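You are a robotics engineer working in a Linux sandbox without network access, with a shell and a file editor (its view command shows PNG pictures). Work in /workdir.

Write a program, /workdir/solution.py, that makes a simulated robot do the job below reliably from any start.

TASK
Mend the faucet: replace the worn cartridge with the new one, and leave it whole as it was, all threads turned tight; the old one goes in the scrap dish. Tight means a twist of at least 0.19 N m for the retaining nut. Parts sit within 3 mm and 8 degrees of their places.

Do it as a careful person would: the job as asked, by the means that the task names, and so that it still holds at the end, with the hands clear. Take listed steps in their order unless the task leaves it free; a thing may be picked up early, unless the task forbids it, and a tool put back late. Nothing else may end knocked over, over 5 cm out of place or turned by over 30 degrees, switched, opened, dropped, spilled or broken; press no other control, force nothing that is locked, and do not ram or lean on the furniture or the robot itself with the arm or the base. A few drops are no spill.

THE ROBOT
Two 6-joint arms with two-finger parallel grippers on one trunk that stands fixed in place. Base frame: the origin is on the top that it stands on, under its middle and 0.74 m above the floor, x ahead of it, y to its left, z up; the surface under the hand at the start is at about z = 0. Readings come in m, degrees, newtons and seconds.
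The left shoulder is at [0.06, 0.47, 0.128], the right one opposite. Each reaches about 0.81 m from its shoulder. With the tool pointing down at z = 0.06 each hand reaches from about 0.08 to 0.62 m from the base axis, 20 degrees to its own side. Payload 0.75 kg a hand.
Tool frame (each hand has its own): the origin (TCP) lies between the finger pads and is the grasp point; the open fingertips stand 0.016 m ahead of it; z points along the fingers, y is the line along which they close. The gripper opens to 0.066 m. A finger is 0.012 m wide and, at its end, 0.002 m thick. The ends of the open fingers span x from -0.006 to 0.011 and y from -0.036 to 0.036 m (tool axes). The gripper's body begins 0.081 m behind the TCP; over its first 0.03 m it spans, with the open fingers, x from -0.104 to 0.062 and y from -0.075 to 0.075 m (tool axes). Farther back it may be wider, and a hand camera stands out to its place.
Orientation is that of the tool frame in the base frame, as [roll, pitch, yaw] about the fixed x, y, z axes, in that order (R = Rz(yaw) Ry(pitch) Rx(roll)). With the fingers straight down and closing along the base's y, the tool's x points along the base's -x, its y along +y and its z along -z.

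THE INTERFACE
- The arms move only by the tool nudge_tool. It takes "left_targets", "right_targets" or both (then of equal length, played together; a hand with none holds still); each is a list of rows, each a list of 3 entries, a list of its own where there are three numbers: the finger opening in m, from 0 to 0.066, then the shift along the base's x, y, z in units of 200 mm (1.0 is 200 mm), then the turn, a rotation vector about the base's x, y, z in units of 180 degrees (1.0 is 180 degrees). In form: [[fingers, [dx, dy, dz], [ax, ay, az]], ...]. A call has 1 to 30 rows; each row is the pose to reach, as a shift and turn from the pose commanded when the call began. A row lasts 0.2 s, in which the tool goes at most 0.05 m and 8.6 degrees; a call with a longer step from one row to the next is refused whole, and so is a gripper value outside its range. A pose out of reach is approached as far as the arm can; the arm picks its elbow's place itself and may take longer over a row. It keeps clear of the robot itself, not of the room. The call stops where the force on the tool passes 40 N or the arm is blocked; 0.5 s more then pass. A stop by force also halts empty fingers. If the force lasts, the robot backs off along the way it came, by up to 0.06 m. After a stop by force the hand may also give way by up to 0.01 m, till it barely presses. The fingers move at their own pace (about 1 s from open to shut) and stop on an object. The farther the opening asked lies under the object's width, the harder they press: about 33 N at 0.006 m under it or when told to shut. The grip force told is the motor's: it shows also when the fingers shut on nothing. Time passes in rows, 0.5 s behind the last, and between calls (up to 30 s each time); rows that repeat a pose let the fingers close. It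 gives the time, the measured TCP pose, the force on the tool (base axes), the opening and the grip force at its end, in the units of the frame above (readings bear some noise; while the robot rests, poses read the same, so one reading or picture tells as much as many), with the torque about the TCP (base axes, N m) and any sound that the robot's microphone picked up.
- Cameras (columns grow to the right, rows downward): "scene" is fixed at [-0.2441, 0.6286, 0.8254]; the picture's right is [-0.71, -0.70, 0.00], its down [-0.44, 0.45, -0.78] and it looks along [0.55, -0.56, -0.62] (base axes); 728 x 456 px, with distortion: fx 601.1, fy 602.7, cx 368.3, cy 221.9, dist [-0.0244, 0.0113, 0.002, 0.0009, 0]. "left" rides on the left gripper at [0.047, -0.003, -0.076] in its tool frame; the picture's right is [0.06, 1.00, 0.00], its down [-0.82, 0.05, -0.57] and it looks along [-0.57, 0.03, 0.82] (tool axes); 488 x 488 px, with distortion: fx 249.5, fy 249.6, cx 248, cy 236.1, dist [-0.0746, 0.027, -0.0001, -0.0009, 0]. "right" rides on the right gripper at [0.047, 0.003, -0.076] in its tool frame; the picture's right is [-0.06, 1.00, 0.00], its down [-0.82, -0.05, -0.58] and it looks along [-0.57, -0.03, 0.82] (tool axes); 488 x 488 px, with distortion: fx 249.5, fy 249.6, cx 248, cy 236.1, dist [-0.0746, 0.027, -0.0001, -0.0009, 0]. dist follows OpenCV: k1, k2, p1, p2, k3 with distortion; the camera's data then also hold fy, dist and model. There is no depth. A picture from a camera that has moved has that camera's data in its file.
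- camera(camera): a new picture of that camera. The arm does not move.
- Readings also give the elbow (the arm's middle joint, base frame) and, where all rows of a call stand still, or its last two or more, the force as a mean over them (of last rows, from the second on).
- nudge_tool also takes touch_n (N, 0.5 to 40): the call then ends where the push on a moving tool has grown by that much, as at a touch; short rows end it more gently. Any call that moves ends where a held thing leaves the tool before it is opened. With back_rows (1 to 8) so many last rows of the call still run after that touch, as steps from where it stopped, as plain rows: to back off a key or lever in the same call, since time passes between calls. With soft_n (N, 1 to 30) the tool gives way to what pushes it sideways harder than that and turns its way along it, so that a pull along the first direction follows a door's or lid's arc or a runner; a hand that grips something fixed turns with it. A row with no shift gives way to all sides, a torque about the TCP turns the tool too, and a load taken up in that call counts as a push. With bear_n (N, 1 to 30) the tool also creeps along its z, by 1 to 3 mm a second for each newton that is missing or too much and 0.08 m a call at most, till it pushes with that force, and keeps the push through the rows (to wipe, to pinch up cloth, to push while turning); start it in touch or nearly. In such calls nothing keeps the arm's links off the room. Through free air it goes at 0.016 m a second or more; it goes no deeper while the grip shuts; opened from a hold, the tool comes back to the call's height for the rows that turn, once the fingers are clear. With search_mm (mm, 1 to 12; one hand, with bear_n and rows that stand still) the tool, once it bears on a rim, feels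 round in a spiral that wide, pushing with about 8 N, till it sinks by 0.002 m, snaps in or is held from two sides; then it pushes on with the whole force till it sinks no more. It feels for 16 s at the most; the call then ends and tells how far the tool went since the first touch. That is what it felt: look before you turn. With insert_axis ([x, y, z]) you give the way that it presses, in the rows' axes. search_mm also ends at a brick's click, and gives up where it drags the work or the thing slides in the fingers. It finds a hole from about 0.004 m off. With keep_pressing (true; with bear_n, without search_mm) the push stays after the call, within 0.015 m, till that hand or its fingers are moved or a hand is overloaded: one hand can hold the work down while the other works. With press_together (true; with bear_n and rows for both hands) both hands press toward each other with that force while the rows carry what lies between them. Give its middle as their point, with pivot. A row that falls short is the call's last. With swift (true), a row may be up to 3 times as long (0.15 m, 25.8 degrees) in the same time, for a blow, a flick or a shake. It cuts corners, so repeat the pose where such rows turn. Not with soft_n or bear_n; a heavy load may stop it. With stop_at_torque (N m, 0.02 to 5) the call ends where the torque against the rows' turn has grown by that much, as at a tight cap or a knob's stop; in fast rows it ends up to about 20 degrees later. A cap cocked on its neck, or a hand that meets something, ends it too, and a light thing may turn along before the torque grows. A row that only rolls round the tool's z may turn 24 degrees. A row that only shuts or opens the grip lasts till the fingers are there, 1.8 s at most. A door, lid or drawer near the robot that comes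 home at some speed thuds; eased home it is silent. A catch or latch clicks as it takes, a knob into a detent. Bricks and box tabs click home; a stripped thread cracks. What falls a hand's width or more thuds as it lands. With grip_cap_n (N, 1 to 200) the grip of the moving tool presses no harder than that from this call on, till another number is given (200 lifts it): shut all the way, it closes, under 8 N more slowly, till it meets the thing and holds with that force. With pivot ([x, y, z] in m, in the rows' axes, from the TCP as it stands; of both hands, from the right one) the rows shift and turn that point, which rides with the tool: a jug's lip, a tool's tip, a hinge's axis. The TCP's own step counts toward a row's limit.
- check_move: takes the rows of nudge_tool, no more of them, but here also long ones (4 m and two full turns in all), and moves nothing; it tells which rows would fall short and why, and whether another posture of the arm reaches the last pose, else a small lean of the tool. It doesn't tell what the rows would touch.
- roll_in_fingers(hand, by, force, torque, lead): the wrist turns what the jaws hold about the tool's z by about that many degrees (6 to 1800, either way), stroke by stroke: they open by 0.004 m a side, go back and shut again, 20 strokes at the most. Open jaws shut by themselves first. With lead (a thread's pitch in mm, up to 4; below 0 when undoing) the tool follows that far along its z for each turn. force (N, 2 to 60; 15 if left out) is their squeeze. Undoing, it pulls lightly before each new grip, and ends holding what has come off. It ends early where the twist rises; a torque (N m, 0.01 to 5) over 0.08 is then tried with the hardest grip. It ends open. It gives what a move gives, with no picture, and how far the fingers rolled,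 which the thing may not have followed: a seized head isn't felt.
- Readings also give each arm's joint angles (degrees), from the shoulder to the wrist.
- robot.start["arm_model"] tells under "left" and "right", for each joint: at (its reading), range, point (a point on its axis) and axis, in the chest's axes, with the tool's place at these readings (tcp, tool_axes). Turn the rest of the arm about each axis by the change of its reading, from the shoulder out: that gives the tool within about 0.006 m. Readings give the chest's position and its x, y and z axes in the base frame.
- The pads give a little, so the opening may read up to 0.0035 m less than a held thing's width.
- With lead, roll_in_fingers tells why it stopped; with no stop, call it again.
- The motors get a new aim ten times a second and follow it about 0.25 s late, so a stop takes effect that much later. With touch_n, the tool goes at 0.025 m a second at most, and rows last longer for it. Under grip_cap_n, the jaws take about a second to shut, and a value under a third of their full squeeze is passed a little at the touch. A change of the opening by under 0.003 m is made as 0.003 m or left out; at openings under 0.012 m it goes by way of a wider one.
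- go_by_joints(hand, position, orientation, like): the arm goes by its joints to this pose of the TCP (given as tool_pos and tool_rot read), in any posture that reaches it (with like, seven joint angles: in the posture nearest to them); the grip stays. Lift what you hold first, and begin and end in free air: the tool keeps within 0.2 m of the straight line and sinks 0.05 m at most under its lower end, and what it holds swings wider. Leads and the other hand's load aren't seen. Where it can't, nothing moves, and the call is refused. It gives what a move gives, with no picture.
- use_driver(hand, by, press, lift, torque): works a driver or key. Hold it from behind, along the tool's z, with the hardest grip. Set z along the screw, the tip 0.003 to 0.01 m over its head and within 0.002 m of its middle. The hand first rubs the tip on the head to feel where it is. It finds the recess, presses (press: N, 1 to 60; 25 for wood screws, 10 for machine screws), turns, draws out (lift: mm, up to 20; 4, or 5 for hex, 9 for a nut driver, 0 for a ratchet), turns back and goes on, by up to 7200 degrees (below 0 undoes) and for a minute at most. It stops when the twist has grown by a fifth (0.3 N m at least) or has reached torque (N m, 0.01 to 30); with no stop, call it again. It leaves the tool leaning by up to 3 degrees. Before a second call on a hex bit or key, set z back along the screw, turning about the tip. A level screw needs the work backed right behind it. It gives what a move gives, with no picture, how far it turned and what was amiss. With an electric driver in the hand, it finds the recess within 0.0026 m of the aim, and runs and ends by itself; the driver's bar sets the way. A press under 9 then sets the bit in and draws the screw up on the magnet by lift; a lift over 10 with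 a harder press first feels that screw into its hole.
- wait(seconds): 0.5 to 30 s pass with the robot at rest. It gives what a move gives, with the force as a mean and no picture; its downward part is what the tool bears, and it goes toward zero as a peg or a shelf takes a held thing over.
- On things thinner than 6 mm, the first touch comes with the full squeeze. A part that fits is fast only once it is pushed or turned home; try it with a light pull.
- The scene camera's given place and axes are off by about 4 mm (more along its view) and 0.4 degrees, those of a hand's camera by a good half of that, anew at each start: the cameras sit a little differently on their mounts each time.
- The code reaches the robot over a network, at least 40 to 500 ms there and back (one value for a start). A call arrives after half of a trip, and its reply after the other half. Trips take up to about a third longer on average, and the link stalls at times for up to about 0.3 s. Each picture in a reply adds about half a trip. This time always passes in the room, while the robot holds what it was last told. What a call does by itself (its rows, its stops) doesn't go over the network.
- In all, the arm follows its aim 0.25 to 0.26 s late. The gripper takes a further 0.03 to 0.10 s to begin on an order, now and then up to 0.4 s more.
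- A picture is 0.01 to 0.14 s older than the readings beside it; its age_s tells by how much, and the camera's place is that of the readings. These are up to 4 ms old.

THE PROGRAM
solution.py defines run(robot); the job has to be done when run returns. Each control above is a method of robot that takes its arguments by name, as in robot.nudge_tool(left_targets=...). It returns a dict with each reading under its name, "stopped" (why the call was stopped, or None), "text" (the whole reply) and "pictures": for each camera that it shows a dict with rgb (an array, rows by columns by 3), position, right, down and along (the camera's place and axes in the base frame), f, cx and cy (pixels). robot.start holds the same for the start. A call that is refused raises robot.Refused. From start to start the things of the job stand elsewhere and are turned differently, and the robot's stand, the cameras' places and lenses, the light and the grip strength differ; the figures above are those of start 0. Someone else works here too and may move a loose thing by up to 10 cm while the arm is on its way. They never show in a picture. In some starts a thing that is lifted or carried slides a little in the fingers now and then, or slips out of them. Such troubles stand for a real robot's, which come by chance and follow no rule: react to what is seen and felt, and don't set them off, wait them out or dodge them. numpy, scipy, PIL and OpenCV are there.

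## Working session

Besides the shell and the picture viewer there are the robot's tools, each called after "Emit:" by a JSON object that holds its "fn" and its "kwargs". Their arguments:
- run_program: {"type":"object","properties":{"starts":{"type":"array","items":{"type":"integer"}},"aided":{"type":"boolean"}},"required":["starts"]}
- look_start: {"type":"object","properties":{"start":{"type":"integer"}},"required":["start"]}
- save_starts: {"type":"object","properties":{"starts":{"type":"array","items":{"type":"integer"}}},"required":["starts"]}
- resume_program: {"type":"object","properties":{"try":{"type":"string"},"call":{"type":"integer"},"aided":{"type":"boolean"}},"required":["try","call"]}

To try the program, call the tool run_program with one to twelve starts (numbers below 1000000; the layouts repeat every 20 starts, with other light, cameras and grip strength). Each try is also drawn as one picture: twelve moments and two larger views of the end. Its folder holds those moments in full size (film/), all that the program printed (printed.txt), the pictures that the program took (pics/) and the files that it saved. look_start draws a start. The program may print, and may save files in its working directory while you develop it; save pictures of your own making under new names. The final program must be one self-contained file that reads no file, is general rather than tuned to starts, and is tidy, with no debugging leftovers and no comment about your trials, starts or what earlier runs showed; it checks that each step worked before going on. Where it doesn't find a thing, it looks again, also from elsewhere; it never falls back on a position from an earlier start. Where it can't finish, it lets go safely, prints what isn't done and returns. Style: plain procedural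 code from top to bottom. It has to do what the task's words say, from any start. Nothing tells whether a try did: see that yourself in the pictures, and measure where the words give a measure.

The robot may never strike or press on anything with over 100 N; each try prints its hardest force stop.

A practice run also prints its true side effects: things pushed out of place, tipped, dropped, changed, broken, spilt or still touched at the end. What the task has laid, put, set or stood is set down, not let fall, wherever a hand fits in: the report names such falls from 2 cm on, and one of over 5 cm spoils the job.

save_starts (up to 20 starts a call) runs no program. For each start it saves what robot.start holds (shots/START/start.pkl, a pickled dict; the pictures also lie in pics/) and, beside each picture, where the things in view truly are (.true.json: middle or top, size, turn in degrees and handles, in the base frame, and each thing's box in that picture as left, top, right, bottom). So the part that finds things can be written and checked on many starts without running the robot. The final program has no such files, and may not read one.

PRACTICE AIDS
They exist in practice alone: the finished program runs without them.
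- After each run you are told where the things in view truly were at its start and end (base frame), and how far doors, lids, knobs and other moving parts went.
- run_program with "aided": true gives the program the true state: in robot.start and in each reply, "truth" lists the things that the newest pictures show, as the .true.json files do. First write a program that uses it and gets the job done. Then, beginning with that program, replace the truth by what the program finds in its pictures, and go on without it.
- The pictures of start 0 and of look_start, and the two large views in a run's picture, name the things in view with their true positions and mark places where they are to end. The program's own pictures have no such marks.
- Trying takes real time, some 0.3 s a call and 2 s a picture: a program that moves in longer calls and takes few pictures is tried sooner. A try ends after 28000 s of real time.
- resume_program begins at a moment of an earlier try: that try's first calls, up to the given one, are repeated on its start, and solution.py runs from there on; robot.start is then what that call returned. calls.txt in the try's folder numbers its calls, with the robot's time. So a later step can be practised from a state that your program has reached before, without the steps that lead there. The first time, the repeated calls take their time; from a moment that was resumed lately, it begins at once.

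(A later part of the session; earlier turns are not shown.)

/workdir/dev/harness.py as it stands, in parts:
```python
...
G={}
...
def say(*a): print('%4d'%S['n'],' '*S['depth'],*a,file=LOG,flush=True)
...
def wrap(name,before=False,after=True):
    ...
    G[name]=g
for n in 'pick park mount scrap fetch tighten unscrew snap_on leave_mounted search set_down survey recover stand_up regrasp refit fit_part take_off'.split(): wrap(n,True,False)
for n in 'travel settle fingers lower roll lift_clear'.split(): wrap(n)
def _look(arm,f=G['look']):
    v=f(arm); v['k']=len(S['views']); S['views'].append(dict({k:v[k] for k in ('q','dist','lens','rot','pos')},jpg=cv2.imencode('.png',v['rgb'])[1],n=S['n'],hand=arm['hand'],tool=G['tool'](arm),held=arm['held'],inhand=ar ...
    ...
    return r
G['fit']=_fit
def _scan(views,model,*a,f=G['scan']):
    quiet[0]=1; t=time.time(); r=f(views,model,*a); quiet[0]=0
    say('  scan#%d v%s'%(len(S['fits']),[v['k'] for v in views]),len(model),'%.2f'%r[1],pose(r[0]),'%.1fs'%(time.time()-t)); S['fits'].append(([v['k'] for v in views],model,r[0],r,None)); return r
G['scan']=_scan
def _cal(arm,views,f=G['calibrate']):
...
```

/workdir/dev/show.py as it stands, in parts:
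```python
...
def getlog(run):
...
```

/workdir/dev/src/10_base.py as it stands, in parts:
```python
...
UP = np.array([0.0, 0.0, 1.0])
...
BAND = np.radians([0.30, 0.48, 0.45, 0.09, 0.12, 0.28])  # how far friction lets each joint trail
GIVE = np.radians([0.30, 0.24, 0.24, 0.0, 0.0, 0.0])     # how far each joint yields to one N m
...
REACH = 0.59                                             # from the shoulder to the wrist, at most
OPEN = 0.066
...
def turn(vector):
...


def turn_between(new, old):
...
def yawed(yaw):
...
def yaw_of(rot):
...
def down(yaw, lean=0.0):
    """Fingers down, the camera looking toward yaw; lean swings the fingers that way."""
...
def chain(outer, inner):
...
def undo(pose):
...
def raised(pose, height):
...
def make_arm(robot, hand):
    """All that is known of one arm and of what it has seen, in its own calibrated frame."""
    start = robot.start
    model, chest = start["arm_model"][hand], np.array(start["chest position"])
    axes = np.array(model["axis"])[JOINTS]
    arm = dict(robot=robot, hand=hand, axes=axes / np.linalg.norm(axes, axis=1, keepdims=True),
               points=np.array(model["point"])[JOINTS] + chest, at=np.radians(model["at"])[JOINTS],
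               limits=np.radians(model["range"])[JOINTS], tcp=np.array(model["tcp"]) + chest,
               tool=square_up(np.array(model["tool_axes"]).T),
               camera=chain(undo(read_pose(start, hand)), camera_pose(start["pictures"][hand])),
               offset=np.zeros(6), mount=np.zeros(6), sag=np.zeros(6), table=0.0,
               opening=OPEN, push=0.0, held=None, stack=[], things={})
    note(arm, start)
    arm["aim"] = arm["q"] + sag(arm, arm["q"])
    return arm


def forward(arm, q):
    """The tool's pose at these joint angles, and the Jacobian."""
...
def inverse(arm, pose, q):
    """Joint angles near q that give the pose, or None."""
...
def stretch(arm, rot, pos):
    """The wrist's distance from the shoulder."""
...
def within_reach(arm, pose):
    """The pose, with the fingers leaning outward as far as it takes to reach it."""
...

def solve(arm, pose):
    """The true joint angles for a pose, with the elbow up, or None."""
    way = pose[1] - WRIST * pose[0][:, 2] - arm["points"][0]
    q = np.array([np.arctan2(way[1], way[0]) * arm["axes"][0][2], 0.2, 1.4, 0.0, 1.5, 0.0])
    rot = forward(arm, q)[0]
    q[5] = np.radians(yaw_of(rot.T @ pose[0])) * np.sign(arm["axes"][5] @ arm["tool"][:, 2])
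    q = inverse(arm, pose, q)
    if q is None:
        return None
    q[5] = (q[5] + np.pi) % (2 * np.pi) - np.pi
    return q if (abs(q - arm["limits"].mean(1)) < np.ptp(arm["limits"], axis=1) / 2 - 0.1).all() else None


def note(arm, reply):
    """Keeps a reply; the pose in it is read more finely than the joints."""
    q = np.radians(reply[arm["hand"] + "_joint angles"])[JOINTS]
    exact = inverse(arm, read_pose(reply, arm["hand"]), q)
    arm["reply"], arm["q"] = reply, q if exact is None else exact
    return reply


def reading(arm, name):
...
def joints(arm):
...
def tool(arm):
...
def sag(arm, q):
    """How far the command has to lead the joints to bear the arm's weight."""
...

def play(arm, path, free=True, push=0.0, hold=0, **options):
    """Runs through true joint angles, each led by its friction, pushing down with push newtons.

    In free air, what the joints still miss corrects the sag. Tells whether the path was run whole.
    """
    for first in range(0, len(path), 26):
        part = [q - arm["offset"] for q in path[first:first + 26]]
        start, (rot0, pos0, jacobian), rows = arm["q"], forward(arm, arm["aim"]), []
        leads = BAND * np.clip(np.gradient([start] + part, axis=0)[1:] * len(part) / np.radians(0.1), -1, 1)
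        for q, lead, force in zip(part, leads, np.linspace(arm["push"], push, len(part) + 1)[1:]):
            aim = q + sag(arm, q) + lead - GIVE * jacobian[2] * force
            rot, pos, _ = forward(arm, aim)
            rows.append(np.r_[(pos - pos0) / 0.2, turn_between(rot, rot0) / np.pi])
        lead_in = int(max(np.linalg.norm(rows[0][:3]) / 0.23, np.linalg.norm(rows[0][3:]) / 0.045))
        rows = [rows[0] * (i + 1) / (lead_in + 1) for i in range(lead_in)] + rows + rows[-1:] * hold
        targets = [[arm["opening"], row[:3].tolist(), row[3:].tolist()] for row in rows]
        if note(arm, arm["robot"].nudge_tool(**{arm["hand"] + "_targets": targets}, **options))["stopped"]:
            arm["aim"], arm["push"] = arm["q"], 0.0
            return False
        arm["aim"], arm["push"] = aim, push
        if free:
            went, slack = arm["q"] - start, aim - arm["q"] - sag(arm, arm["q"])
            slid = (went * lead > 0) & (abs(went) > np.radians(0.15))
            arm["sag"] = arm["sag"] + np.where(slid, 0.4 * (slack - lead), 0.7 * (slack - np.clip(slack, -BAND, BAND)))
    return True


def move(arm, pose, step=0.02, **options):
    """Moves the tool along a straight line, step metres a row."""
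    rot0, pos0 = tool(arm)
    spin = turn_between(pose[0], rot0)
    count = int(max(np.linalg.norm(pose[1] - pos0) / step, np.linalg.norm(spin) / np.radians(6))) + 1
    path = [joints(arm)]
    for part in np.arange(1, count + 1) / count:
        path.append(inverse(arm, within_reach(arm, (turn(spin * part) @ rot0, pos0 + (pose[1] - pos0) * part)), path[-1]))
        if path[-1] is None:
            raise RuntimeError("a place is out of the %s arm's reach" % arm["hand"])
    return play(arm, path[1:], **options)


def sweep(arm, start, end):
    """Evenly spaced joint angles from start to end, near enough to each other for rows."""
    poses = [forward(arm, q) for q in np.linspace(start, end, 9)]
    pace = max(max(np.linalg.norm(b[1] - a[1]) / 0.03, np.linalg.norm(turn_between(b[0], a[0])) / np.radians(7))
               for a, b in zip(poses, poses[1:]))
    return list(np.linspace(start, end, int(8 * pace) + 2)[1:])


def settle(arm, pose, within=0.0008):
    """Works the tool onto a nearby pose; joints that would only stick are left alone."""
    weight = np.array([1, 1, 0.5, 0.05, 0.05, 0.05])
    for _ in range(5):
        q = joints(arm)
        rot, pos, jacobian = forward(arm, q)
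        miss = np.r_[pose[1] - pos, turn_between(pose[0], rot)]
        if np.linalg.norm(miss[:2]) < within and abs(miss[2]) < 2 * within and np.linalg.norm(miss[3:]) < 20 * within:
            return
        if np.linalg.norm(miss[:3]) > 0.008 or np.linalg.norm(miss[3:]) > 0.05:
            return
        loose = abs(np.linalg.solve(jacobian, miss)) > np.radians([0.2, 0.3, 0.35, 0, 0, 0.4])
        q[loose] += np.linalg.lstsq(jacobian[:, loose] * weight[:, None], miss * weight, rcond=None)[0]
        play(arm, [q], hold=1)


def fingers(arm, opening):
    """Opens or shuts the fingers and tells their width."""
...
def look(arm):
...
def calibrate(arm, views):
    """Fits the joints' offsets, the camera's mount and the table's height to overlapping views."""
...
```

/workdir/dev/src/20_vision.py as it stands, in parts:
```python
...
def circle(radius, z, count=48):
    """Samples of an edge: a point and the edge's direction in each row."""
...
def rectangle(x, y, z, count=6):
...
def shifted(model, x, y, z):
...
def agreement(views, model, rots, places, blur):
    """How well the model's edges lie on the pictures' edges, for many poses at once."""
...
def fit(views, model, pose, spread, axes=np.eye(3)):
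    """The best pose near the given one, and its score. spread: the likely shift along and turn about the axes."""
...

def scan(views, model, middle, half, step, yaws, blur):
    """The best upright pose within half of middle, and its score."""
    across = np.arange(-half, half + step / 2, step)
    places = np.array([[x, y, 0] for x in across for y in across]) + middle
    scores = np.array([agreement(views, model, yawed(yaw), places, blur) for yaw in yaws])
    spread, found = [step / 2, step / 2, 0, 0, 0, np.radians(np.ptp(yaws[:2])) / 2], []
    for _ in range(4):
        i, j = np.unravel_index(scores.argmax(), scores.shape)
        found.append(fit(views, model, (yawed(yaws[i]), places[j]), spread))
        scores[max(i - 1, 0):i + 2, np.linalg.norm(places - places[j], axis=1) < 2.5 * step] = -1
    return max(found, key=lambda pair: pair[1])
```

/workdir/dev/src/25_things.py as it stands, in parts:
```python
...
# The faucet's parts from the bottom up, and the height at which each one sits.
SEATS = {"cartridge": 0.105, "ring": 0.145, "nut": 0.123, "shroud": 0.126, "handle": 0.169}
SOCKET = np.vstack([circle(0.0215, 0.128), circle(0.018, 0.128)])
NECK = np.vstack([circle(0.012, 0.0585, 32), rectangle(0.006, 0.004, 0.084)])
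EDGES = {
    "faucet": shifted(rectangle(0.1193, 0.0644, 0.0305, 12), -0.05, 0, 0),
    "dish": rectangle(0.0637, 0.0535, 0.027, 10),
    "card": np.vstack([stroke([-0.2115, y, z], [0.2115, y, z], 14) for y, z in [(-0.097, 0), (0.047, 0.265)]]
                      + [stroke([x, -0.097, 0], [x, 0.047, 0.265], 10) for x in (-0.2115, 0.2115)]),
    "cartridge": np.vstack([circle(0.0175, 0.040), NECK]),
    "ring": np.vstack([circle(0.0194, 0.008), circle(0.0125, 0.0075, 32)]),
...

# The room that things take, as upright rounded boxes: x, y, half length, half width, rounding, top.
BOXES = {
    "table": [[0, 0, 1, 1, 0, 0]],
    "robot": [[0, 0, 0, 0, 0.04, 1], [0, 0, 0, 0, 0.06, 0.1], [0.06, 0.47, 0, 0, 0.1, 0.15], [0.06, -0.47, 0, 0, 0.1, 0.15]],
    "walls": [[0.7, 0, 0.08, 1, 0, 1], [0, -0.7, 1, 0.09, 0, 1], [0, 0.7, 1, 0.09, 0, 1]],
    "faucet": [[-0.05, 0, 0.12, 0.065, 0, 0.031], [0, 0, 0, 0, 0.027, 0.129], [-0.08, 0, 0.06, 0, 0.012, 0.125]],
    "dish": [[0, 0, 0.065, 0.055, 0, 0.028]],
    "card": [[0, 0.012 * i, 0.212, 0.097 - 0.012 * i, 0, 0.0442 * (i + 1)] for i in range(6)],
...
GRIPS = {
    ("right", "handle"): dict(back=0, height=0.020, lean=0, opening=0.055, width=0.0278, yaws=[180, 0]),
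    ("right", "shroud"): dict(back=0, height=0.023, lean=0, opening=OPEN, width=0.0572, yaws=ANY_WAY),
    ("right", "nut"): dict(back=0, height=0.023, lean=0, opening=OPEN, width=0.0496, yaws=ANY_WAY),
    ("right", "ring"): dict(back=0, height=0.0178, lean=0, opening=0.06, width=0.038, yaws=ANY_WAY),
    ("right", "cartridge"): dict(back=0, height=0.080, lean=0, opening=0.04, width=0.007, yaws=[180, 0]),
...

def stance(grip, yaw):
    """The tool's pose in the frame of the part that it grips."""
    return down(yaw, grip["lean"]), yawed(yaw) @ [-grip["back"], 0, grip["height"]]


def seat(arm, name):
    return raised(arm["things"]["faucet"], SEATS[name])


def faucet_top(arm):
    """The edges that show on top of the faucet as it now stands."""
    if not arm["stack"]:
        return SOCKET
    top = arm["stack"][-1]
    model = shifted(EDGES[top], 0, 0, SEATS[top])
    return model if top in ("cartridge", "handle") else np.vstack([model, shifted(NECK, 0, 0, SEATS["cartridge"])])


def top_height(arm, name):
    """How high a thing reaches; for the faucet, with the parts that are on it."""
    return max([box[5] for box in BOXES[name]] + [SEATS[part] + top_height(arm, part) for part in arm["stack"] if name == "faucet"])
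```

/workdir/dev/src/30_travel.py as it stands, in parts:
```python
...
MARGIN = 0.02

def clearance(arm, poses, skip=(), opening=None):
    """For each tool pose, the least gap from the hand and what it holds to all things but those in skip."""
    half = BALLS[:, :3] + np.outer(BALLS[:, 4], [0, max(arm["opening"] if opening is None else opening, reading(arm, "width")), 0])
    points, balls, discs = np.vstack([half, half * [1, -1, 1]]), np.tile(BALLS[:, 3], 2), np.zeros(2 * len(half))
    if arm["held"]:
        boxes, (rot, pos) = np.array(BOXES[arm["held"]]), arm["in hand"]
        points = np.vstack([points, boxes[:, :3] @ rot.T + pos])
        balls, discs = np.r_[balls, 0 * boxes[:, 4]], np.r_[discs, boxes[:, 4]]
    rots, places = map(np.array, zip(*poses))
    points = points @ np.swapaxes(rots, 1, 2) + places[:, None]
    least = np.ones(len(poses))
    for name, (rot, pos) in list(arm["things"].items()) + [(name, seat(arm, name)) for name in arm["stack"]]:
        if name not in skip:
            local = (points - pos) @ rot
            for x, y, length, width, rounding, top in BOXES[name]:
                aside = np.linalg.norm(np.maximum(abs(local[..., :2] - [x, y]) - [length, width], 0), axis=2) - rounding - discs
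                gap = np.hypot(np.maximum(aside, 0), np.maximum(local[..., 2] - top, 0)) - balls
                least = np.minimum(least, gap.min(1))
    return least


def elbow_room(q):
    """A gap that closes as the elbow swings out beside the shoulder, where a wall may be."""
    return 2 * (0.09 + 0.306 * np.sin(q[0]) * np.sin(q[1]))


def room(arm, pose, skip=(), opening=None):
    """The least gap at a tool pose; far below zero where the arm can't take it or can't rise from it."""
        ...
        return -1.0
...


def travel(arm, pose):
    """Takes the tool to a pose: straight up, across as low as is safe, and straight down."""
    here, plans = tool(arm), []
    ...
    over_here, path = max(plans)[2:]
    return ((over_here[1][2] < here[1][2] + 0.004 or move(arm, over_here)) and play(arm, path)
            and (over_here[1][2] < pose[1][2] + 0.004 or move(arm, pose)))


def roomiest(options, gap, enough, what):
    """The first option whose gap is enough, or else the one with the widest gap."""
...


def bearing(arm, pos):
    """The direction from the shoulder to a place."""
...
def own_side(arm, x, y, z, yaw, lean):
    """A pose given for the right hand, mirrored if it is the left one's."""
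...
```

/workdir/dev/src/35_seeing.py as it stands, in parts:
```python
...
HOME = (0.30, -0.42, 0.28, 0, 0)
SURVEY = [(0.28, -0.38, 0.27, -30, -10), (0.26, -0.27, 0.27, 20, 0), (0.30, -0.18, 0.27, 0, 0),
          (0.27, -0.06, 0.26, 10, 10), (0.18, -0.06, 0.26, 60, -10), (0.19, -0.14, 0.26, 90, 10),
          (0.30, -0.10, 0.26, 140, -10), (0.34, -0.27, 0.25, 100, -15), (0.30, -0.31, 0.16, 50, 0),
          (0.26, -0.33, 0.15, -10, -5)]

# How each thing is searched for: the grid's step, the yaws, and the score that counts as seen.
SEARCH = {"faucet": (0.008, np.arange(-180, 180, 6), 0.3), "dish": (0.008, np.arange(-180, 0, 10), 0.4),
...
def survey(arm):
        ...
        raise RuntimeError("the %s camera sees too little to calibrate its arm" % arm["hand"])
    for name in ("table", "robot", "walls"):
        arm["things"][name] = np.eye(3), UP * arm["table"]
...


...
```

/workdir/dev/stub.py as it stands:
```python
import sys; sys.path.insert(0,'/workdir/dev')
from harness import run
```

View /workdir/v/a.png

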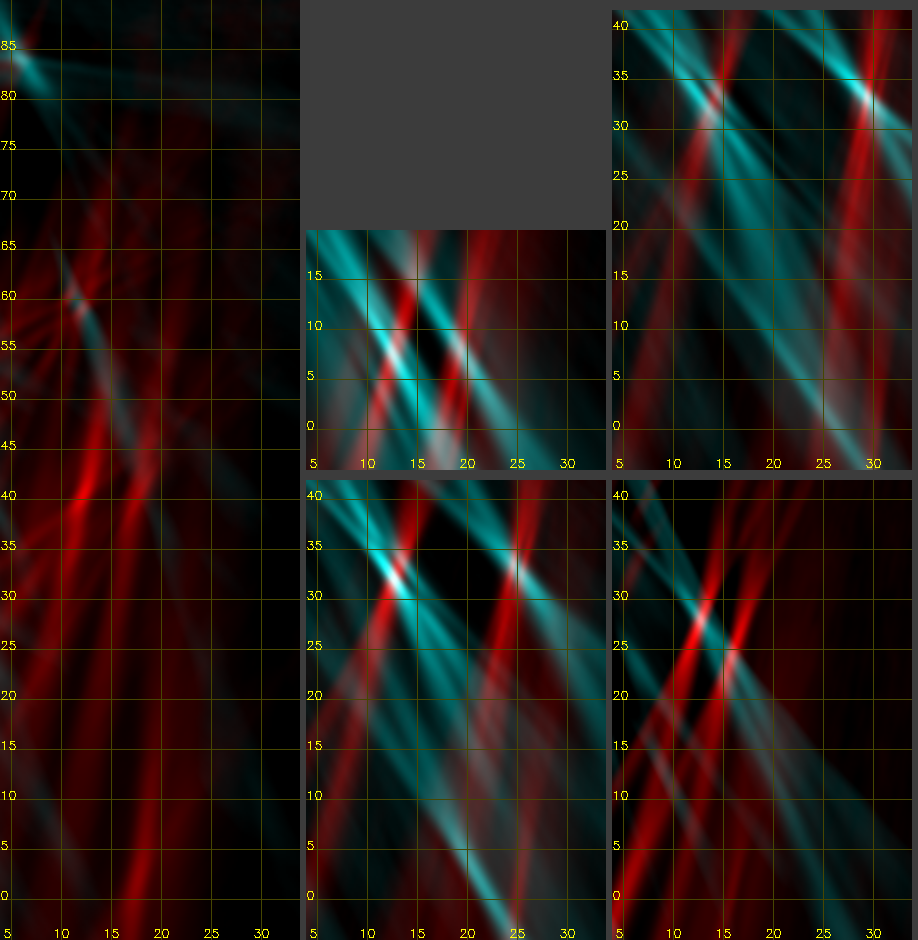

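```bash
cd /workdir/dev; cat > prof3.py <<'E'
from show import *
import glob
runs=[d.split('/')[-1] for d in sorted(glob.glob('/workdir/runs/02[89]_*')) if glob.glob(d+'/log.pkl')]
data=[]
for run in runs:
    L=getlog(run)
    for ks,model,p,r,sp in L['fits']:
        if len(ks)==2 and r[1]>0.5:
            if model.shape==EDGES['cartridge'].shape and np.allclose(model,EDGES['cartridge']): data.append(([L['views'][k] for k in ks],r[0]))
            elif model.shape==EDGES['cartridge'].shape and np.allclose(model,shifted(EDGES['cartridge'],0,0,0.105)): data.append(([L['views'][k] for k in ks],raised(r[0],0.105)))
    del L
print(len(data))
P=np.array([[0.0175,0.040],[0.012,0.040],[0.012,0.060],[0.0175,0.0],[0.006,0.084]])
def part(i,r,z): return circle(r,z,32) if i<4 else rectangle(r,r-0.002,z)
for it in range(3):
    model=np.vstack([part(i,*P[i]) for i in range(5)])
    fits=[fit(v,model,p,[0.0007,0.0007,0.001,0,0,0.03]) for v,p in data]
    print('score',np.mean([f[1] for f in fits]),'dz',np.mean([f[0][1][2]-d[1][1][2] for f,d in zip(fits,data)])*1000)
    for i in range(5):
        best=max((np.mean([agreement(v,part(i,P[i,0]+dr,P[i,1]+dz),f[0][0],f[0][1][None],0.7)[0] for (v,_),f in zip(data,fits)]),dr,dz) for dr in np.arange(-4,5,2)*1e-4 for dz in np.arange(-10,11,5)*1e-4)
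        P[i]+=best[1:]; print('  ',i,P[i]*1000,'%.2f'%best[0])
E
python3 prof3.py
```

```text
20
score 0.6238726807843282 dz -0.24110651316217066
   0 [17.5 40. ] 0.69
   1 [12.2 41. ] 0.64
   2 [12.  59.5] 0.83
   3 [17.5  1. ] 0.36
   4 [ 5.6 84.5] 0.87
score 0.6791036007607822 dz -0.26975605218997717
   0 [17.5 40. ] 0.68
   1 [12.2 41. ] 0.65
   2 [12.  59.5] 0.85
   3 [17.5  2. ] 0.38
   4 [ 5.6 84.5] 0.91
score 0.6825672243928367 dz -0.2556928672872096
   0 [17.5 40. ] 0.68
   1 [12.2 41. ] 0.66
   2 [12.  59.5] 0.85
   3 [17.7  3. ] 0.38
   4 [ 5.6 84.5] 0.90
```

```bash
cd /workdir/dev; cp -r src src_v1; python3 - <<'E'
def sub(f,a,b):
    s=open('src/'+f).read(); assert s.count(a)==1,(f,a,s.count(a)); open('src/'+f,'w').write(s.replace(a,b))
def between(f,a,b,new):
    s=open('src/'+f).read(); i=s.index(a); j=s.index(b,i) if b else len(s); open('src/'+f,'w').write(s[:i]+new+s[j:])
B='10_base.py'
sub(B,'opening=OPEN, push=0.0, held=None, stack=[], things={})','opening=OPEN, push=0.0, held=None, stack={}, things={})')
sub(B,'''def solve(arm, pose):''','''def in_range(arm, q, margin):
    return q is not None and (abs(q - arm["offset"] - arm["limits"].mean(1)) < np.ptp(arm["limits"], axis=1) / 2 - margin).all()


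def solve(arm, pose):''')
between(B,'''    q = inverse(arm, pose, q)
    if q is None:''','def note(','''    q = inverse(arm, pose, q)
    if q is not None:
        q[5] = (q[5] + np.pi) % (2 * np.pi) - np.pi
    return q if in_range(arm, q, 0.2) else None


''')
between(B,'def play(','def sweep(','''def play(arm, path, free=True, push=0.0, hold=0, **options):
    """Runs through true joint angles, each led by its friction, pushing down with push newtons.

    In free air, what the joints still miss corrects the sag. Tells whether the path was run whole;
    a stop that wasn't asked for is a mishap, and so is the loss of what the hand holds.
    """
    if not all(in_range(arm, q, 0.06) for q in path):
        raise RuntimeError("a place is out of the %s arm's reach" % arm["hand"])
    for first in range(0, len(path), 27):
        part = [q - arm["offset"] for q in path[first:first + 27]]
        start, (rot0, pos0, jacobian), rows = arm["q"], forward(arm, arm["aim"]), []
        leads = BAND * np.clip(np.gradient([start] + part, axis=0)[1:] * len(part) / np.radians(0.1), -1, 1)
        for q, lead, force in zip(part, leads, np.linspace(arm["push"], push, len(part) + 1)[1:]):
            aim = q + sag(arm, q) + lead - GIVE * jacobian[2] * force
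            rot, pos, _ = forward(arm, aim)
            rows.append(np.r_[(pos - pos0) / 0.2, turn_between(rot, rot0) / np.pi])
        lead_in = int(max(np.linalg.norm(rows[0][:3]) / 0.23, np.linalg.norm(rows[0][3:]) / 0.045))
        rows = [rows[0] * (i + 1) / (lead_in + 1) for i in range(lead_in)] + rows + rows[-1:] * hold
        targets = [[arm["opening"], row[:3].tolist(), row[3:].tolist()] for row in rows]
        stop = note(arm, arm["robot"].nudge_tool(**{arm["hand"] + "_targets": targets}, **options))["stopped"]
        arm["aim"], arm["push"] = (arm["q"], 0.0) if stop else (aim, push)
        if arm["held"] and reading(arm, "width") < arm["width"] - 0.003:
            raise RuntimeError("the %s slipped in the fingers" % arm["held"])
        if stop and not options:
            raise RuntimeError("the %s arm was stopped (%s)" % (arm["hand"], stop))
        if stop:
            return False
        if free:
            went, slack = arm["q"] - start, aim - arm["q"] - sag(arm, arm["q"])
            slid = (went * lead > 0) & (abs(went) > np.radians(0.15))
            change = np.where(slid, 0.4 * (slack - lead), 0.7 * (slack - np.clip(slack, -BAND, BAND)))
            arm["sag"] = arm["sag"] + np.clip(change, -0.015, 0.015)
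    return True


def move(arm, pose, step=0.02, free=True):
    """Moves the tool along a straight line, step metres a row."""
    rot0, pos0 = tool(arm)
    spin = turn_between(pose[0], rot0)
    count = int(max(np.linalg.norm(pose[1] - pos0) / step, np.linalg.norm(spin) / np.radians(6))) + 1
    path = [joints(arm)]
    while len(path) <= count and path[-1] is not None:
        part = len(path) / count
        path.append(inverse(arm, within_reach(arm, (turn(spin * part) @ rot0, pos0 + (pose[1] - pos0) * part)), path[-1]))
    play(arm, path[1:], free)


''')
sub(B,'''        if np.linalg.norm(miss[:3]) > 0.008 or np.linalg.norm(miss[3:]) > 0.05:
            return
''','''        if np.linalg.norm(miss[:3]) > 0.012:
            raise RuntimeError("something is in the %s hand's way" % arm["hand"])
''')

V='20_vision.py'
between(V,'def scan(',None,'''def grid(middle, half, step):
    across = np.arange(-half, half + step / 2, step)
    return np.array([[x, y, 0] for x in across for y in across]) + middle


def scan(views, model, places, step, yaws):
    """The best upright pose among these places and yaws, and its score."""
    scores = np.array([np.concatenate([agreement(views, model, yawed(yaw), some, 400 * step)
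                                       for some in np.array_split(places, len(places) // 3000 + 1)]) for yaw in yaws])
    spread, found = [step / 2, step / 2, 0, 0, 0, np.radians(np.ptp(yaws[:2])) / 2], []
    for _ in range(4):
        i, j = np.unravel_index(scores.argmax(), scores.shape)
        found.append(fit(views, model, (yawed(yaws[i]), places[j]), spread))
        scores[max(i - 1, 0):i + 2, np.linalg.norm(places - places[j], axis=1) < 2.5 * step] = -1
    return max(found, key=lambda pair: pair[1])
''')

T='25_things.py'
sub(T,'NECK = np.vstack([circle(0.012, 0.0585, 32), rectangle(0.006, 0.004, 0.084)])','NECK = np.vstack([circle(0.012, 0.0596, 32), rectangle(0.0057, 0.0037, 0.0843)])')
sub(T,'np.vstack([circle(0.0175, 0.040), NECK])','np.vstack([circle(0.0175, 0.0402), circle(0.0122, 0.041, 24), NECK])')
sub(T,'"dish": [[0, 0, 0.065, 0.055, 0, 0.028]],','"dish": [[0.063 * s, 0, 0, 0.055, 0.003, 0.028] for s in (1, -1)] + [[0, 0.053 * s, 0.065, 0, 0.003, 0.028] for s in (1, -1)],')
sub(T,'''"shroud": 0.126, "handle": 0.169}
''','''"shroud": 0.126, "handle": 0.169}
THREAD = 0.0046      # how much higher the nut sits on the start of its thread
BLOCK = 0.0305       # the height of the block that the faucet stands on
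''')
sub(T,'rectangle(0.1193, 0.0644, 0.0305, 12)','rectangle(0.1193, 0.0644, BLOCK, 12)')
sub(T,'[-0.05, 0, 0.12, 0.065, 0, 0.031]','[-0.05, 0, 0.12, 0.065, 0, BLOCK]')
between(T,'def seat(',None,'''def seat(arm, name):
    """Where a part sits on the faucet, or is to be put on it."""
    return raised(arm["things"]["faucet"], arm["stack"].get(name, SEATS[name] + THREAD * (name == "nut")))


def pose_of(arm, name):
    return seat(arm, name) if name in arm["stack"] else arm["things"][name]


def faucet_top(arm):
    """The edges that show on top of the faucet as it now stands: those of the topmost part, and all."""
    if not arm["stack"]:
        return SOCKET, SOCKET
    name, height = list(arm["stack"].items())[-1]
    own = shifted(EDGES[name], 0, 0, height)
    return own, own if name in ("cartridge", "handle") else np.vstack([own, shifted(NECK, 0, 0, SEATS["cartridge"])])


def top_of(arm, name):
    """How high a thing reaches; for the faucet, with the parts that are on it."""
    own = pose_of(arm, name)[1][2] + max(box[5] for box in BOXES[name])
    return max([own] + [top_of(arm, part) for part in arm["stack"] if name == "faucet"])
''')

R='30_travel.py'
between(R,'def clearance(','    half =','''def clearance(arm, poses, skip=(), floor=-1.0, opening=None):
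    """For each tool pose, the least gap from the hand and its load to what reaches over floor and isn't in skip."""
''')
between(R,'    for name, (rot, pos) in list(','def elbow_room','''    for name in {*arm["things"], *arm["stack"]} - set(skip):
        rot, pos = pose_of(arm, name)
        local = (points - pos) @ rot
        for x, y, length, width, rounding, top in BOXES[name]:
            if pos[2] + top > floor + 0.006:
                aside = np.linalg.norm(np.maximum(abs(local[..., :2] - [x, y]) - [length, width], 0), axis=2) - rounding - discs
                gap = np.hypot(np.maximum(aside, 0), np.maximum(local[..., 2] - top, 0)) - balls
                least = np.minimum(least, gap.min(1))
    return least


''')
between(R,'def room(','def travel(','''def room(arm, pose, skip=(), floor=-1.0, opening=None):
    """The least gap at a tool pose; far below zero where the arm can't take it or can't rise from it."""
    if stretch(arm, *pose) > REACH:
        return -1.0
    there, above = solve(arm, pose), solve(arm, within_reach(arm, raised(pose, max(0.24 - pose[1][2], 0))))
    if there is None or above is None:
        return -1.0
    return min(clearance(arm, [pose], skip, floor, opening)[0], elbow_room(above), 0.05 * (np.pi - abs(there[5])))


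''')
between(R,'    return ((over_here[1][2]','def roomiest','''    if over_here[1][2] > here[1][2] + 0.004:
        move(arm, over_here)
    play(arm, path)
    if over_here[1][2] > pose[1][2] + 0.004:
        move(arm, pose)


''')

S='35_seeing.py'
between(S,'# How each thing is searched',None,'''# How each thing is searched for: the grid's step, the turns from its last yaw, and the score that counts as seen.
SEARCH = {"faucet": (0.008, np.arange(-180, 180, 6), 0.35), "dish": (0.008, np.arange(-90, 90, 10), 0.4),
          "card": (0.01, np.arange(-30, 31, 3), 0.25), "cartridge": (0.003, np.arange(-75, 90, 30), 0.42),
          "ring": (0.003, np.zeros(1), 0.5), "nut": (0.003, np.zeros(1), 0.5), "shroud": (0.003, np.zeros(1), 0.5),
          "handle": (0.004, np.arange(-180, 180, 8), 0.45)}


def swing(arm, pose):
    """Goes by the joints to a pose, high over everything."""
    play(arm, sweep(arm, joints(arm), solve(arm, pose)))


def survey(arm):
    """Looks over the arm's half of the table and calibrates the arm on what it sees."""
    views = []
    for place in SURVEY:
        swing(arm, own_side(arm, *place))
        views.append(look(arm))
    if calibrate(arm, views)[0] < 100:
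        raise RuntimeError("the %s camera sees too little to calibrate its arm" % arm["hand"])
    for name in ("table", "robot", "walls"):
        arm["things"][name] = np.eye(3), UP * arm["table"]
    return views


def spot(arm, views, name, near, half, yaw=-90):
    """Searches the views for a thing around a place and notes where it most likely is."""
    step, turns, _ = SEARCH[name]
    model, places = EDGES[name][::2], grid([near[0], near[1], arm["table"]], half, step)
    if name == "faucet":
        model = np.vstack([model, faucet_top(arm)[1][::6]])
    if name in SEATS:
        rot, pos = arm["things"]["faucet"]
        places[(abs((places - pos) @ rot + [0.05, 0, 0])[:, :2] < [0.12, 0.065]).all(1), 2] += BLOCK
        for other in arm["things"].keys() & {*SEATS, "scrap"} - {name}:
            places = places[np.linalg.norm(places - arm["things"][other][1], axis=1) > 0.025]
    arm["things"][name] = scan(views, model, places, step, yaw + turns)[0]


def sight(arm, name, views, spread):
    """Corrects a thing's pose from close views, its height too if there are several; tells whether it is there."""
    pose, own, model = arm["things"][name], EDGES[name], EDGES[name]
    twist = np.radians(np.ptp(SEARCH[name][1][:2])) / 2 * spread / 0.004
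    if name == "faucet":
        pose = fit(views, model, pose, [spread, spread, 0, 0, 0, 5 * spread])[0][0], pose[1]
        (own, model), twist = faucet_top(arm), 0
    pose, _ = fit(views, model, pose, [spread, spread, 0.001 * (len(views) > 1), 0, 0, twist])
    there = agreement(views, own, pose[0], pose[1][None], 0.7)[0] >= SEARCH[name][2]
    if there:
        arm["things"][name] = pose
    return there


def search(arm, name, wide):
    """Looks for a thing that isn't at its place: from several sides around it, or over the arm's half of the table."""
    (rot, place), views = arm["things"][name], []
    middle = np.array([0.3, arm["points"][0][1] / 2])
    if wide:
        viewpoints = [[own_side(arm, *viewpoint)] for viewpoint in SURVEY[:8]]
    else:
        viewpoints = [[within_reach(arm, (down(yaw), np.r_[place[:2] + share * (middle - place[:2]), 0.26]))
                       for share in np.arange(0, 1.1, 0.2)] for yaw in bearing(arm, place) + np.array([40, -30, -100])]
    for poses in viewpoints:
        travel(arm, roomiest(poses, lambda pose: room(arm, raised(pose, -0.01)), MARGIN, "to look for the " + name))
        views.append(look(arm))
    spot(arm, views, name, middle if wide else place, 0.33 if wide else 0.15, yaw_of(rot))


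def visit(arm, name, viewpoint):
    """Goes to the pose that viewpoint() gives and finds the thing from there, searching where it has moved."""
    for searches in range(3):
        if searches:
            search(arm, name, wide=searches > 1)
        travel(arm, viewpoint())
        view = look(arm)
        if sight(arm, name, [view], 0.004):
            return view
    raise RuntimeError("the %s isn't found" % name)
''')
E
cat > src/40_handling.py <<'E'


# ---------------------------------------------------------------- taking and putting

# How far over its seat a part is lined up, and how far over it the part may stop and still count as on it.
ENTRY = {"cartridge": 0.028, "ring": 0.024, "nut": 0.03, "shroud": 0.035, "handle": 0.025}
SEATED = {"cartridge": 0.008, "ring": 0.008, "nut": 0.003, "shroud": 0.004, "handle": 0.008}


def grip_room(arm, name, grasp):
    """The room for a grasp of a part, both where it is and, for the right hand, on the faucet."""
    on_faucet, pose = ["faucet", name, *arm["stack"]], pose_of(arm, name)
    here = room(arm, chain(pose, grasp), on_faucet if name in arm["stack"] else [name], pose[1][2], GRIPS[arm["hand"], name]["opening"])
    return min(here, room(arm, chain(seat(arm, name), grasp), on_faucet)) if arm["hand"] == "right" else here


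def grip_pose(arm, name):
    """The handiest tool pose that has room for taking a part."""
    grasp = roomiest(grasps(arm, name), lambda grasp: grip_room(arm, name, grasp), MARGIN, "to take the " + name)
    return chain(pose_of(arm, name), grasp)


def over(arm, name, pose):
    """The pose, raised till the fingers and what they hold are well above a thing."""
    hangs = np.linalg.norm(arm["in hand"][1]) if arm["held"] else 0.016
    return within_reach(arm, raised(pose, max(top_of(arm, name) + hangs + MARGIN + 0.002 - pose[1][2], 0.03)))


def straddle(arm, name):
    """Brings the open fingers down around a part."""
    thing = "faucet" if name in arm["stack"] else name
    arm["opening"] = GRIPS[arm["hand"], name]["opening"]
    view = visit(arm, thing, lambda: over(arm, thing, grip_pose(arm, name)))
    grasp = min(grasps(arm, name), key=lambda grasp: np.linalg.norm(pose_of(arm, name)[0] @ grasp[0] - tool(arm)[0]))
    move(arm, over(arm, thing, chain(pose_of(arm, name), grasp)))
    move(arm, chain(pose_of(arm, name), grasp), step=0.008)
    if not sight(arm, thing, [view, look(arm)], 0.001):
        raise RuntimeError("the %s isn't between the fingers" % name)
    settle(arm, chain(pose_of(arm, name), grasp))


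def shut_on(arm, name):
    arm["width"] = fingers(arm, 0)
    if abs(arm["width"] - GRIPS[arm["hand"], name]["width"]) > 0.003:
        raise RuntimeError("the fingers don't shut on the " + name)


def note_grip(arm, name):
    """Notes how a part that still stands in its place sits in the shut fingers."""
    (rot, pos), pose = tool(arm), pose_of(arm, name)
    if name == "cartridge" and arm["hand"] == "right":
        pose = yawed((yaw_of(rot) - yaw_of(pose[0]) + 90) % 180 - 90) @ pose[0], pose[1]
    seen, score = fit([look(arm)], EDGES[name], pose, [0.001, 0.001, 0.001 * (name in arm["stack"]), 0, 0, 0.03 * (name == "handle")])
    arm["held"], arm["in hand"] = name, chain(undo((rot, pos)), seen if score > 0.3 else pose)
    arm["stack"].pop(name, None)
    arm["things"].pop(name, None)


def check_grip(arm, view):
    """Measures anew how the held part sits in the fingers, in which it may have slid."""
    hand, name = tool(arm), arm["held"]
    pose, score = fit([view], EDGES[name], chain(hand, arm["in hand"]), [0.002, 0.001, 0.004, 0, 0, 0.02 * (name == "handle")], hand[0])
    if score > 0.3:
        arm["in hand"] = chain(undo(hand), pose)


def let_go(arm, opening):
    """Takes the push off the hand, then opens it."""
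    arm["held"] = None
    play(arm, [joints(arm)], free=False)
    fingers(arm, opening)


def lift_clear(arm, name):
    """Rises slowly and straight till the hand and its load are above a thing."""
    move(arm, over(arm, name, tool(arm)), step=0.006)


def pick(arm, name):
    """Takes a part from the table or the faucet and lifts it."""
    on_faucet = name in arm["stack"]
    straddle(arm, name)
    if on_faucet and name == "nut":
        unscrew(arm)
    shut_on(arm, name)
    note_grip(arm, name)
    lift_clear(arm, "faucet" if on_faucet else "table")


def lower(arm, pose, press):
    """Lowers the held part toward a pose till the arm trails by press; tells how far above the pose that is."""
    goal = chain(pose, undo(arm["in hand"]))
    height = tool(arm)[1][2] - goal[1][2]
    for aim in np.linspace(height, -press - 0.001, int(height / 0.008) + 3)[1:]:
        move(arm, raised(goal, aim), step=0.003, free=False)
        height = tool(arm)[1][2] - goal[1][2]
        if height - aim > press:
            break
    return height


def set_down(arm, pose, on="table"):
    """Stands the held part at a pose, withdraws the hand and checks that the part stands there."""
    name, goal = arm["held"], chain(pose, undo(arm["in hand"]))
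    travel(arm, over(arm, on, goal))
    move(arm, raised(goal, 0.01), step=0.008)
    lower(arm, pose, 0.003)
    arm["things"][name] = pose[0], np.r_[chain(tool(arm), arm["in hand"])[1][:2], pose[1][2]]
    let_go(arm, GRIPS[arm["hand"], name]["opening"])
    lift_clear(arm, name)
    if not sight(arm, name, [look(arm)], 0.003):
        raise RuntimeError("the %s doesn't stand where it was put" % name)


def stands(arm, places, turns):
    """Poses for the held part at these places, with the tool turned by so much from the arm's direction."""
    against = yaw_of(arm["in hand"][0].T) - 180
    return [(yawed(bearing(arm, place) + by - against), place) for place in places for by in turns]


def free_places(arm):
    """Places on the table, but not in the dish or by the walls, the nearest to the hand first."""
    places, (rot, pos) = grid([0.3, 0, arm["table"]], 0.44, 0.02), arm["things"]["dish"]
    places = places[(abs(places[:, 0] - 0.3) < 0.21) & (abs((places - pos) @ rot)[:, :2] > [0.065, 0.055]).any(1)]
    return places[np.argsort(np.linalg.norm(places - tool(arm)[1], axis=1))]


def standing_room(arm, pose):
    return room(arm, chain(pose, undo(arm["in hand"])), floor=pose[1][2], opening=OPEN)


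def park(arm):
    """Stands the held part on a free place of the table, on the arm's own side and well within its reach."""
    shoulder = arm["points"][0]
    places = [place for place in free_places(arm) if place[1] / shoulder[1] > 0.32 and np.linalg.norm(place - shoulder) < 0.47]
    set_down(arm, roomiest(stands(arm, places, (0, 60, -60)), lambda pose: standing_room(arm, pose), 0.03, "for the " + arm["held"]))


def peek(arm):
    """A pose from which the camera sees the faucet's top past the held part."""
    rot, pos = chain(seat(arm, arm["held"]), undo(arm["in hand"]))
    return over(arm, "faucet", (rot, pos - 0.04 * rot[:, 0]))


def mount(arm):
    """Lowers the held part onto its seat on the faucet and keeps hold of it."""
    name = arm["held"]
    check_grip(arm, visit(arm, "faucet", lambda: peek(arm)))
    goal = chain(seat(arm, name), undo(arm["in hand"]))
    move(arm, over(arm, "faucet", goal))
    move(arm, raised(goal, ENTRY[name]), step=0.006)
    settle(arm, raised(goal, ENTRY[name]), 0.0005)
    if lower(arm, seat(arm, name), 0.005) > SEATED[name]:
        raise RuntimeError("the %s doesn't go onto its seat" % name)
E
cat > src/45_nut.py <<'E'


# ---------------------------------------------------------------- the nut and the handle

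PITCH = 0.0015
STROKE = np.radians([-35, 155])    # the wrist's roll at the ends of a stroke; growing, it tightens


def roll(arm, angle, **options):
    """Rolls the wrist alone to an angle."""
    start = joints(arm)
    count = int(abs(angle - start[5]) / np.radians(7.3)) + 1
    return play(arm, np.linspace(start, np.r_[start[:5], angle], count + 1)[1:], free=False, **options)


def stroke_nut(arm, angle, **options):
    """Turns the gripped nut and notes its new height; the circle that the TCP runs shows where its axis truly is."""
    (rot0, pos0), start, faucet = tool(arm), joints(arm)[5], arm["things"]["faucet"]
    whole = roll(arm, angle, **options)
    (rot1, pos1), turned = tool(arm), joints(arm)[5] - start
    arm["stack"]["nut"] = np.clip(arm["stack"]["nut"] - PITCH * turned / (2 * np.pi), SEATS["nut"], SEATS["nut"] + THREAD)
    if abs(reading(arm, "width") - arm["width"]) > 0.002:
        raise RuntimeError("the fingers slide on the nut")
    if abs(turned) > 2:
        off = np.linalg.solve((rot0 - rot1)[:2, :2], (pos1 - pos0)[:2])
        arm["things"]["faucet"] = faucet[0], np.r_[pos1[:2] + rot1[:2, :2] @ off, faucet[1][2]]
    return whole


def regrip_nut(arm, angle):
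    """Rolls the open fingers to an angle and shuts them on the nut."""
    let_go(arm, OPEN)
    rolled = np.r_[joints(arm)[:5], angle]
    goal = down(yaw_of(forward(arm, rolled)[0]) + 180), seat(arm, "nut")[1] + UP * GRIPS["right", "nut"]["height"]
    play(arm, sweep(arm, joints(arm), inverse(arm, goal, rolled)))
    settle(arm, goal)
    shut_on(arm, "nut")


def unscrew(arm):
    """Turns the nut back, stroke by stroke, till it is off its thread and follows a light pull."""
    for count in range(12):
        regrip_nut(arm, STROKE[1])
        whole = stroke_nut(arm, STROKE[0], **dict(stop_at_torque=0.3) if count else {})
        if not whole or arm["stack"]["nut"] > SEATS["nut"] + THREAD - 0.0002:
            start = tool(arm)
            move(arm, raised(start, 0.011), step=0.003, free=False)
            rise = tool(arm)[1][2] - start[1][2]
            move(arm, start, step=0.003, free=False)
            if rise > 0.005:
                return
    raise RuntimeError("the nut doesn't come off")


def tighten(arm):
    """Screws the nut down from the start of its thread till the twist is well over the one asked for.

    The twist that is read while the nut runs freely is the wrist's own friction.
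    """
    idle = []
    for _ in range(12):
        regrip_nut(arm, STROKE[0])
        whole = stroke_nut(arm, STROKE[1], push=5, stop_at_torque=0.2)
        if whole and reading(arm, "moment")[2] < np.median(idle or [0.2]) + 0.1:
            idle.append(reading(arm, "moment")[2])
            continue
        if arm["stack"]["nut"] > SEATS["nut"] + PITCH:
            raise RuntimeError("the nut jams before it is down")
        twists = [0.0]
        while len(twists) < 8 and twists[-1] < 0.4 and joints(arm)[5] < STROKE[1]:
            stroke_nut(arm, joints(arm)[5] + np.radians(4), push=5, hold=1)
            twists.append(reading(arm, "moment")[2] - np.median(idle))
        if max(twists) > 0.3:
            arm["stack"]["nut"] = SEATS["nut"]
            return
    raise RuntimeError("the nut doesn't get tight")


def snap_on(arm):
    """Pushes the held handle down, harder and harder, till it is heard to snap onto the stem."""
    q = joints(arm)
    for force in range(10, 27, 4):
        play(arm, [q] * 3, free=False, push=force, hold=2)
        if "snap" in str(arm["reply"].get("heard")):
            return
    raise RuntimeError("the handle doesn't snap on")
E
cat > src/50_job.py <<'E'


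# ---------------------------------------------------------------- mishaps

def free_hand(arm):
    """Opens the fingers, or stands what they still hold on the table, and rises over everything."""
    if arm["held"] and reading(arm, "width") > 0.003:
        slid = abs(reading(arm, "width") - arm["width"]) > 0.003
        at_faucet = np.linalg.norm((tool(arm)[1] - arm["things"]["faucet"][1])[:2]) < 0.03
        if not (slid and at_faucet):
            arm["width"] = reading(arm, "width")
            lift_clear(arm, "faucet" if at_faucet else "table")
            return park(arm)
    if arm["held"]:
        rot, pos = chain(tool(arm), arm["in hand"])
        arm["things"][arm["held"]] = yawed(yaw_of(rot)), np.r_[pos[:2], arm["table"]]
    let_go(arm, OPEN)
    move(arm, raised(tool(arm), max(0.25 - tool(arm)[1][2], 0.0)), step=0.008)


def on_faucet(arm, name):
    """Looks whether a part sits on the faucet, and notes it there if it does."""
    arm["stack"].setdefault(name, seat(arm, name)[1][2] - arm["things"]["faucet"][1][2])
    pose = seat(arm, name)
    arm["things"][name] = pose[0], arm["things"]["faucet"][1]
    travel(arm, over(arm, "faucet", grip_pose(arm, name)))
    if sight(arm, "faucet", [look(arm)], 0.004):
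        del arm["things"][name]
    else:
        del arm["stack"][name]
    return name in arm["stack"]


def recover(arm, name, wide):
    """After a mishap, frees the hand and finds out where the part has got to."""
    free_hand(arm)
    near_faucet = np.linalg.norm((pose_of(arm, name)[1] - arm["things"]["faucet"][1])[:2]) < 0.03
    if not (arm["hand"] == "right" and near_faucet and on_faucet(arm, name)):
        search(arm, name, wide)


def attempt(step, arm, name, *more):
    """Runs a step that a hand does with a part, and after a mishap runs it anew."""
    for count in range(6):
        try:
            if count:
                recover(arm, name, wide=count % 3 == 0)
            return step(arm, name, *more)
        except (RuntimeError, arm["robot"].Refused) as trouble:
            print("Mishap: %s." % trouble)
    raise RuntimeError("six tries with the %s have failed" % name)


# ---------------------------------------------------------------- the job

def take_off(arm, name):
    if name in arm["stack"]:
        pick(arm, name)
        park(arm)


def scrap(arm, name):
    """Takes the worn cartridge and stands it in the dish."""
    def stand():
        poses = stands(arm, [arm["things"]["dish"][1] + UP * 0.004], (0, 45, -45, 90, -90))
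        return roomiest(poses, lambda pose: standing_room(arm, pose), MARGIN, "over the dish")

    pick(arm, name)
    visit(arm, "dish", lambda: raised(chain(stand(), undo(arm["in hand"])), 0.12))
    set_down(arm, stand(), "dish")
    if not sight(arm, "dish", [look(arm)], 0.004) or np.linalg.norm(arm["things"][name][1] - arm["things"]["dish"][1]) > 0.03:
        raise RuntimeError("the worn cartridge isn't in the dish")
    arm["things"]["scrap"] = arm["things"].pop(name)


def spot_new_cartridge(left, right):
    """The left hand looks over its side; the faucet, which both hands see, ties their frames together."""
    views, faucet = survey(left), right["things"]["faucet"]
    places = grid(np.r_[faucet[1][:2], left["table"]], 0.048, 0.008)
    left["things"]["faucet"] = scan(views, EDGES["faucet"], places, 0.008, yaw_of(faucet[0]) + np.arange(-6, 7, 3))[0]
    left["from right"] = chain(left["things"]["faucet"], undo(faucet))
    spot(left, views, "cartridge", (0.28, 0.25), 0.18)
    right["things"]["cartridge"] = chain(undo(left["from right"]), left["things"]["cartridge"])


def hand_over(left, name, right):
    """The left hand stands the new cartridge where the right one can take it."""
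    def gap(pose):
        right["things"][name] = chain(undo(left["from right"]), pose)
        if stretch(right, down(0), right["things"][name][1] + UP * 0.08) > REACH - 0.02:
            return -1.0
        return min(standing_room(left, pose), max(grip_room(right, name, grasp) for grasp in grasps(right, name)))

    pick(left, name)
    set_down(left, roomiest(stands(left, free_places(left), (0, 25, -25)), gap, 0.03, "to hand the cartridge over"))
    right["things"][name] = chain(undo(left["from right"]), left["things"][name])
    travel(left, own_side(left, *HOME))


def put_on(right, name, left):
    """Puts a part on the faucet, makes it fast and checks that it shows there."""
    if name == "cartridge" and max(grip_room(right, name, grasp) for grasp in grasps(right, name)) <= 0.003:
        travel(right, own_side(right, *HOME))
        left["things"].update({thing: chain(left["from right"], pose) for thing, pose in right["things"].items() if thing not in FIXED})
        attempt(hand_over, left, name, right)
    pick(right, name)
    mount(right)
    if name == "handle":
        snap_on(right)
    right["stack"][name] = SEATS[name] + THREAD * (name == "nut")
    if name == "nut":
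        tighten(right)
    let_go(right, GRIPS["right", name]["opening"])
    lift_clear(right, "faucet")
    if not sight(right, "faucet", [look(right)], 0.003):
        raise RuntimeError("the %s doesn't show on the faucet" % name)


def run(robot):
    right, left = make_arm(robot, "right"), make_arm(robot, "left")
    to_do = ["take the faucet apart", "put the worn cartridge in the dish"] + ["put the %s on" % name for name in SEATS]
    try:
        swing(left, own_side(left, *HOME))
        right["stack"] = dict(SEATS)
        views = survey(right)
        spot(right, views, "faucet", (0.22, -0.07), 0.16)
        spot(right, views, "dish", (0.3, -0.33), 0.16)
        spot(right, views, "card", (0.52, -0.03), 0.16)
        for name in ("handle", "shroud", "nut", "ring"):
            attempt(take_off, right, name)
        to_do.pop(0)
        attempt(scrap, right, "cartridge")
        to_do.pop(0)
        travel(right, own_side(right, *HOME))
        spot_new_cartridge(left, right)
        for name in SEATS:
            attempt(put_on, right, name, left)
            to_do.pop(0)
        print("The faucet is mended.")
    except (RuntimeError, robot.Refused) as trouble:
        print("Stopped, because %s. Not done: %s." % (trouble, ", ".join(to_do)))
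    for arm in (left, right):
        try:
            free_hand(arm)
            travel(arm, own_side(arm, *HOME))
        except (RuntimeError, robot.Refused) as trouble:
            print("The %s hand stays where it is, because %s." % (arm["hand"], trouble))
E
python3 - <<'E'
def sub(f,a,b):
    s=open('src/'+f).read(); assert s.count(a)==1,(f,a,s.count(a)); open('src/'+f,'w').write(s.replace(a,b))
sub('25_things.py','''def stance(grip, yaw):
    """The tool's pose in the frame of the part that it grips."""
    return down(yaw, grip["lean"]), yawed(yaw) @ [-grip["back"], 0, grip["height"]]
''','''def grasps(arm, name):
    """The tool's poses in the frame of the part that it grips, the handiest first."""
    grip = GRIPS[arm["hand"], name]
    return [(down(yaw, grip["lean"]), yawed(yaw) @ [-grip["back"], 0, grip["height"]]) for yaw in grip["yaws"]]
''')
sub('25_things.py','# The room that things take','FIXED = ("table", "robot", "walls")\n\n# The room that things take')
sub('35_seeing.py','for name in ("table", "robot", "walls"):','for name in FIXED:')
s=open('harness.py').read()
s=s.replace("'pick park mount scrap fetch tighten unscrew snap_on leave_mounted search set_down survey recover stand_up regrasp refit fit_part take_off'","'pick park mount scrap hand_over tighten unscrew snap_on put_on search set_down survey recover stand_up take_off free_hand on_faucet'")
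s=s.replace("for n in 'travel settle fingers lower roll lift_clear'.split(): wrap(n)","for n in 'travel settle fingers lower roll lift_clear'.split(): wrap(n)\nG['print']=lambda *a:(print(*a),say('!!',*a))")
s=s.replace("G['fit']=_fit","""G['fit']=_fit
def _sight(arm,name,views,spread,f=G['sight']):
    r=f(arm,name,views,spread); p=arm['things'][name] if r else S['fits'][-1][3][0]
    say('  SIGHT',name,list(arm['stack'])[-1:] if name=='faucet' else '',len(views),bool(r),'%.2f'%G['agreement'](views,G['faucet_top'](arm)[0] if name=='faucet' else G['EDGES'][name],p[0],p[1][None],0.7)[0]); return r
G['sight']=_sight""")
open('harness.py','w').write(s)
E
cp stub.py ../solution.py; cat src/*.py > /tmp/all.py; python3 -m pyflakes /tmp/all.py 2>&1 | head; python3 -c "import sys; sys.path.insert(0,'/tmp'); import all"
```

```text
python3.13: No module named pyflakes
```

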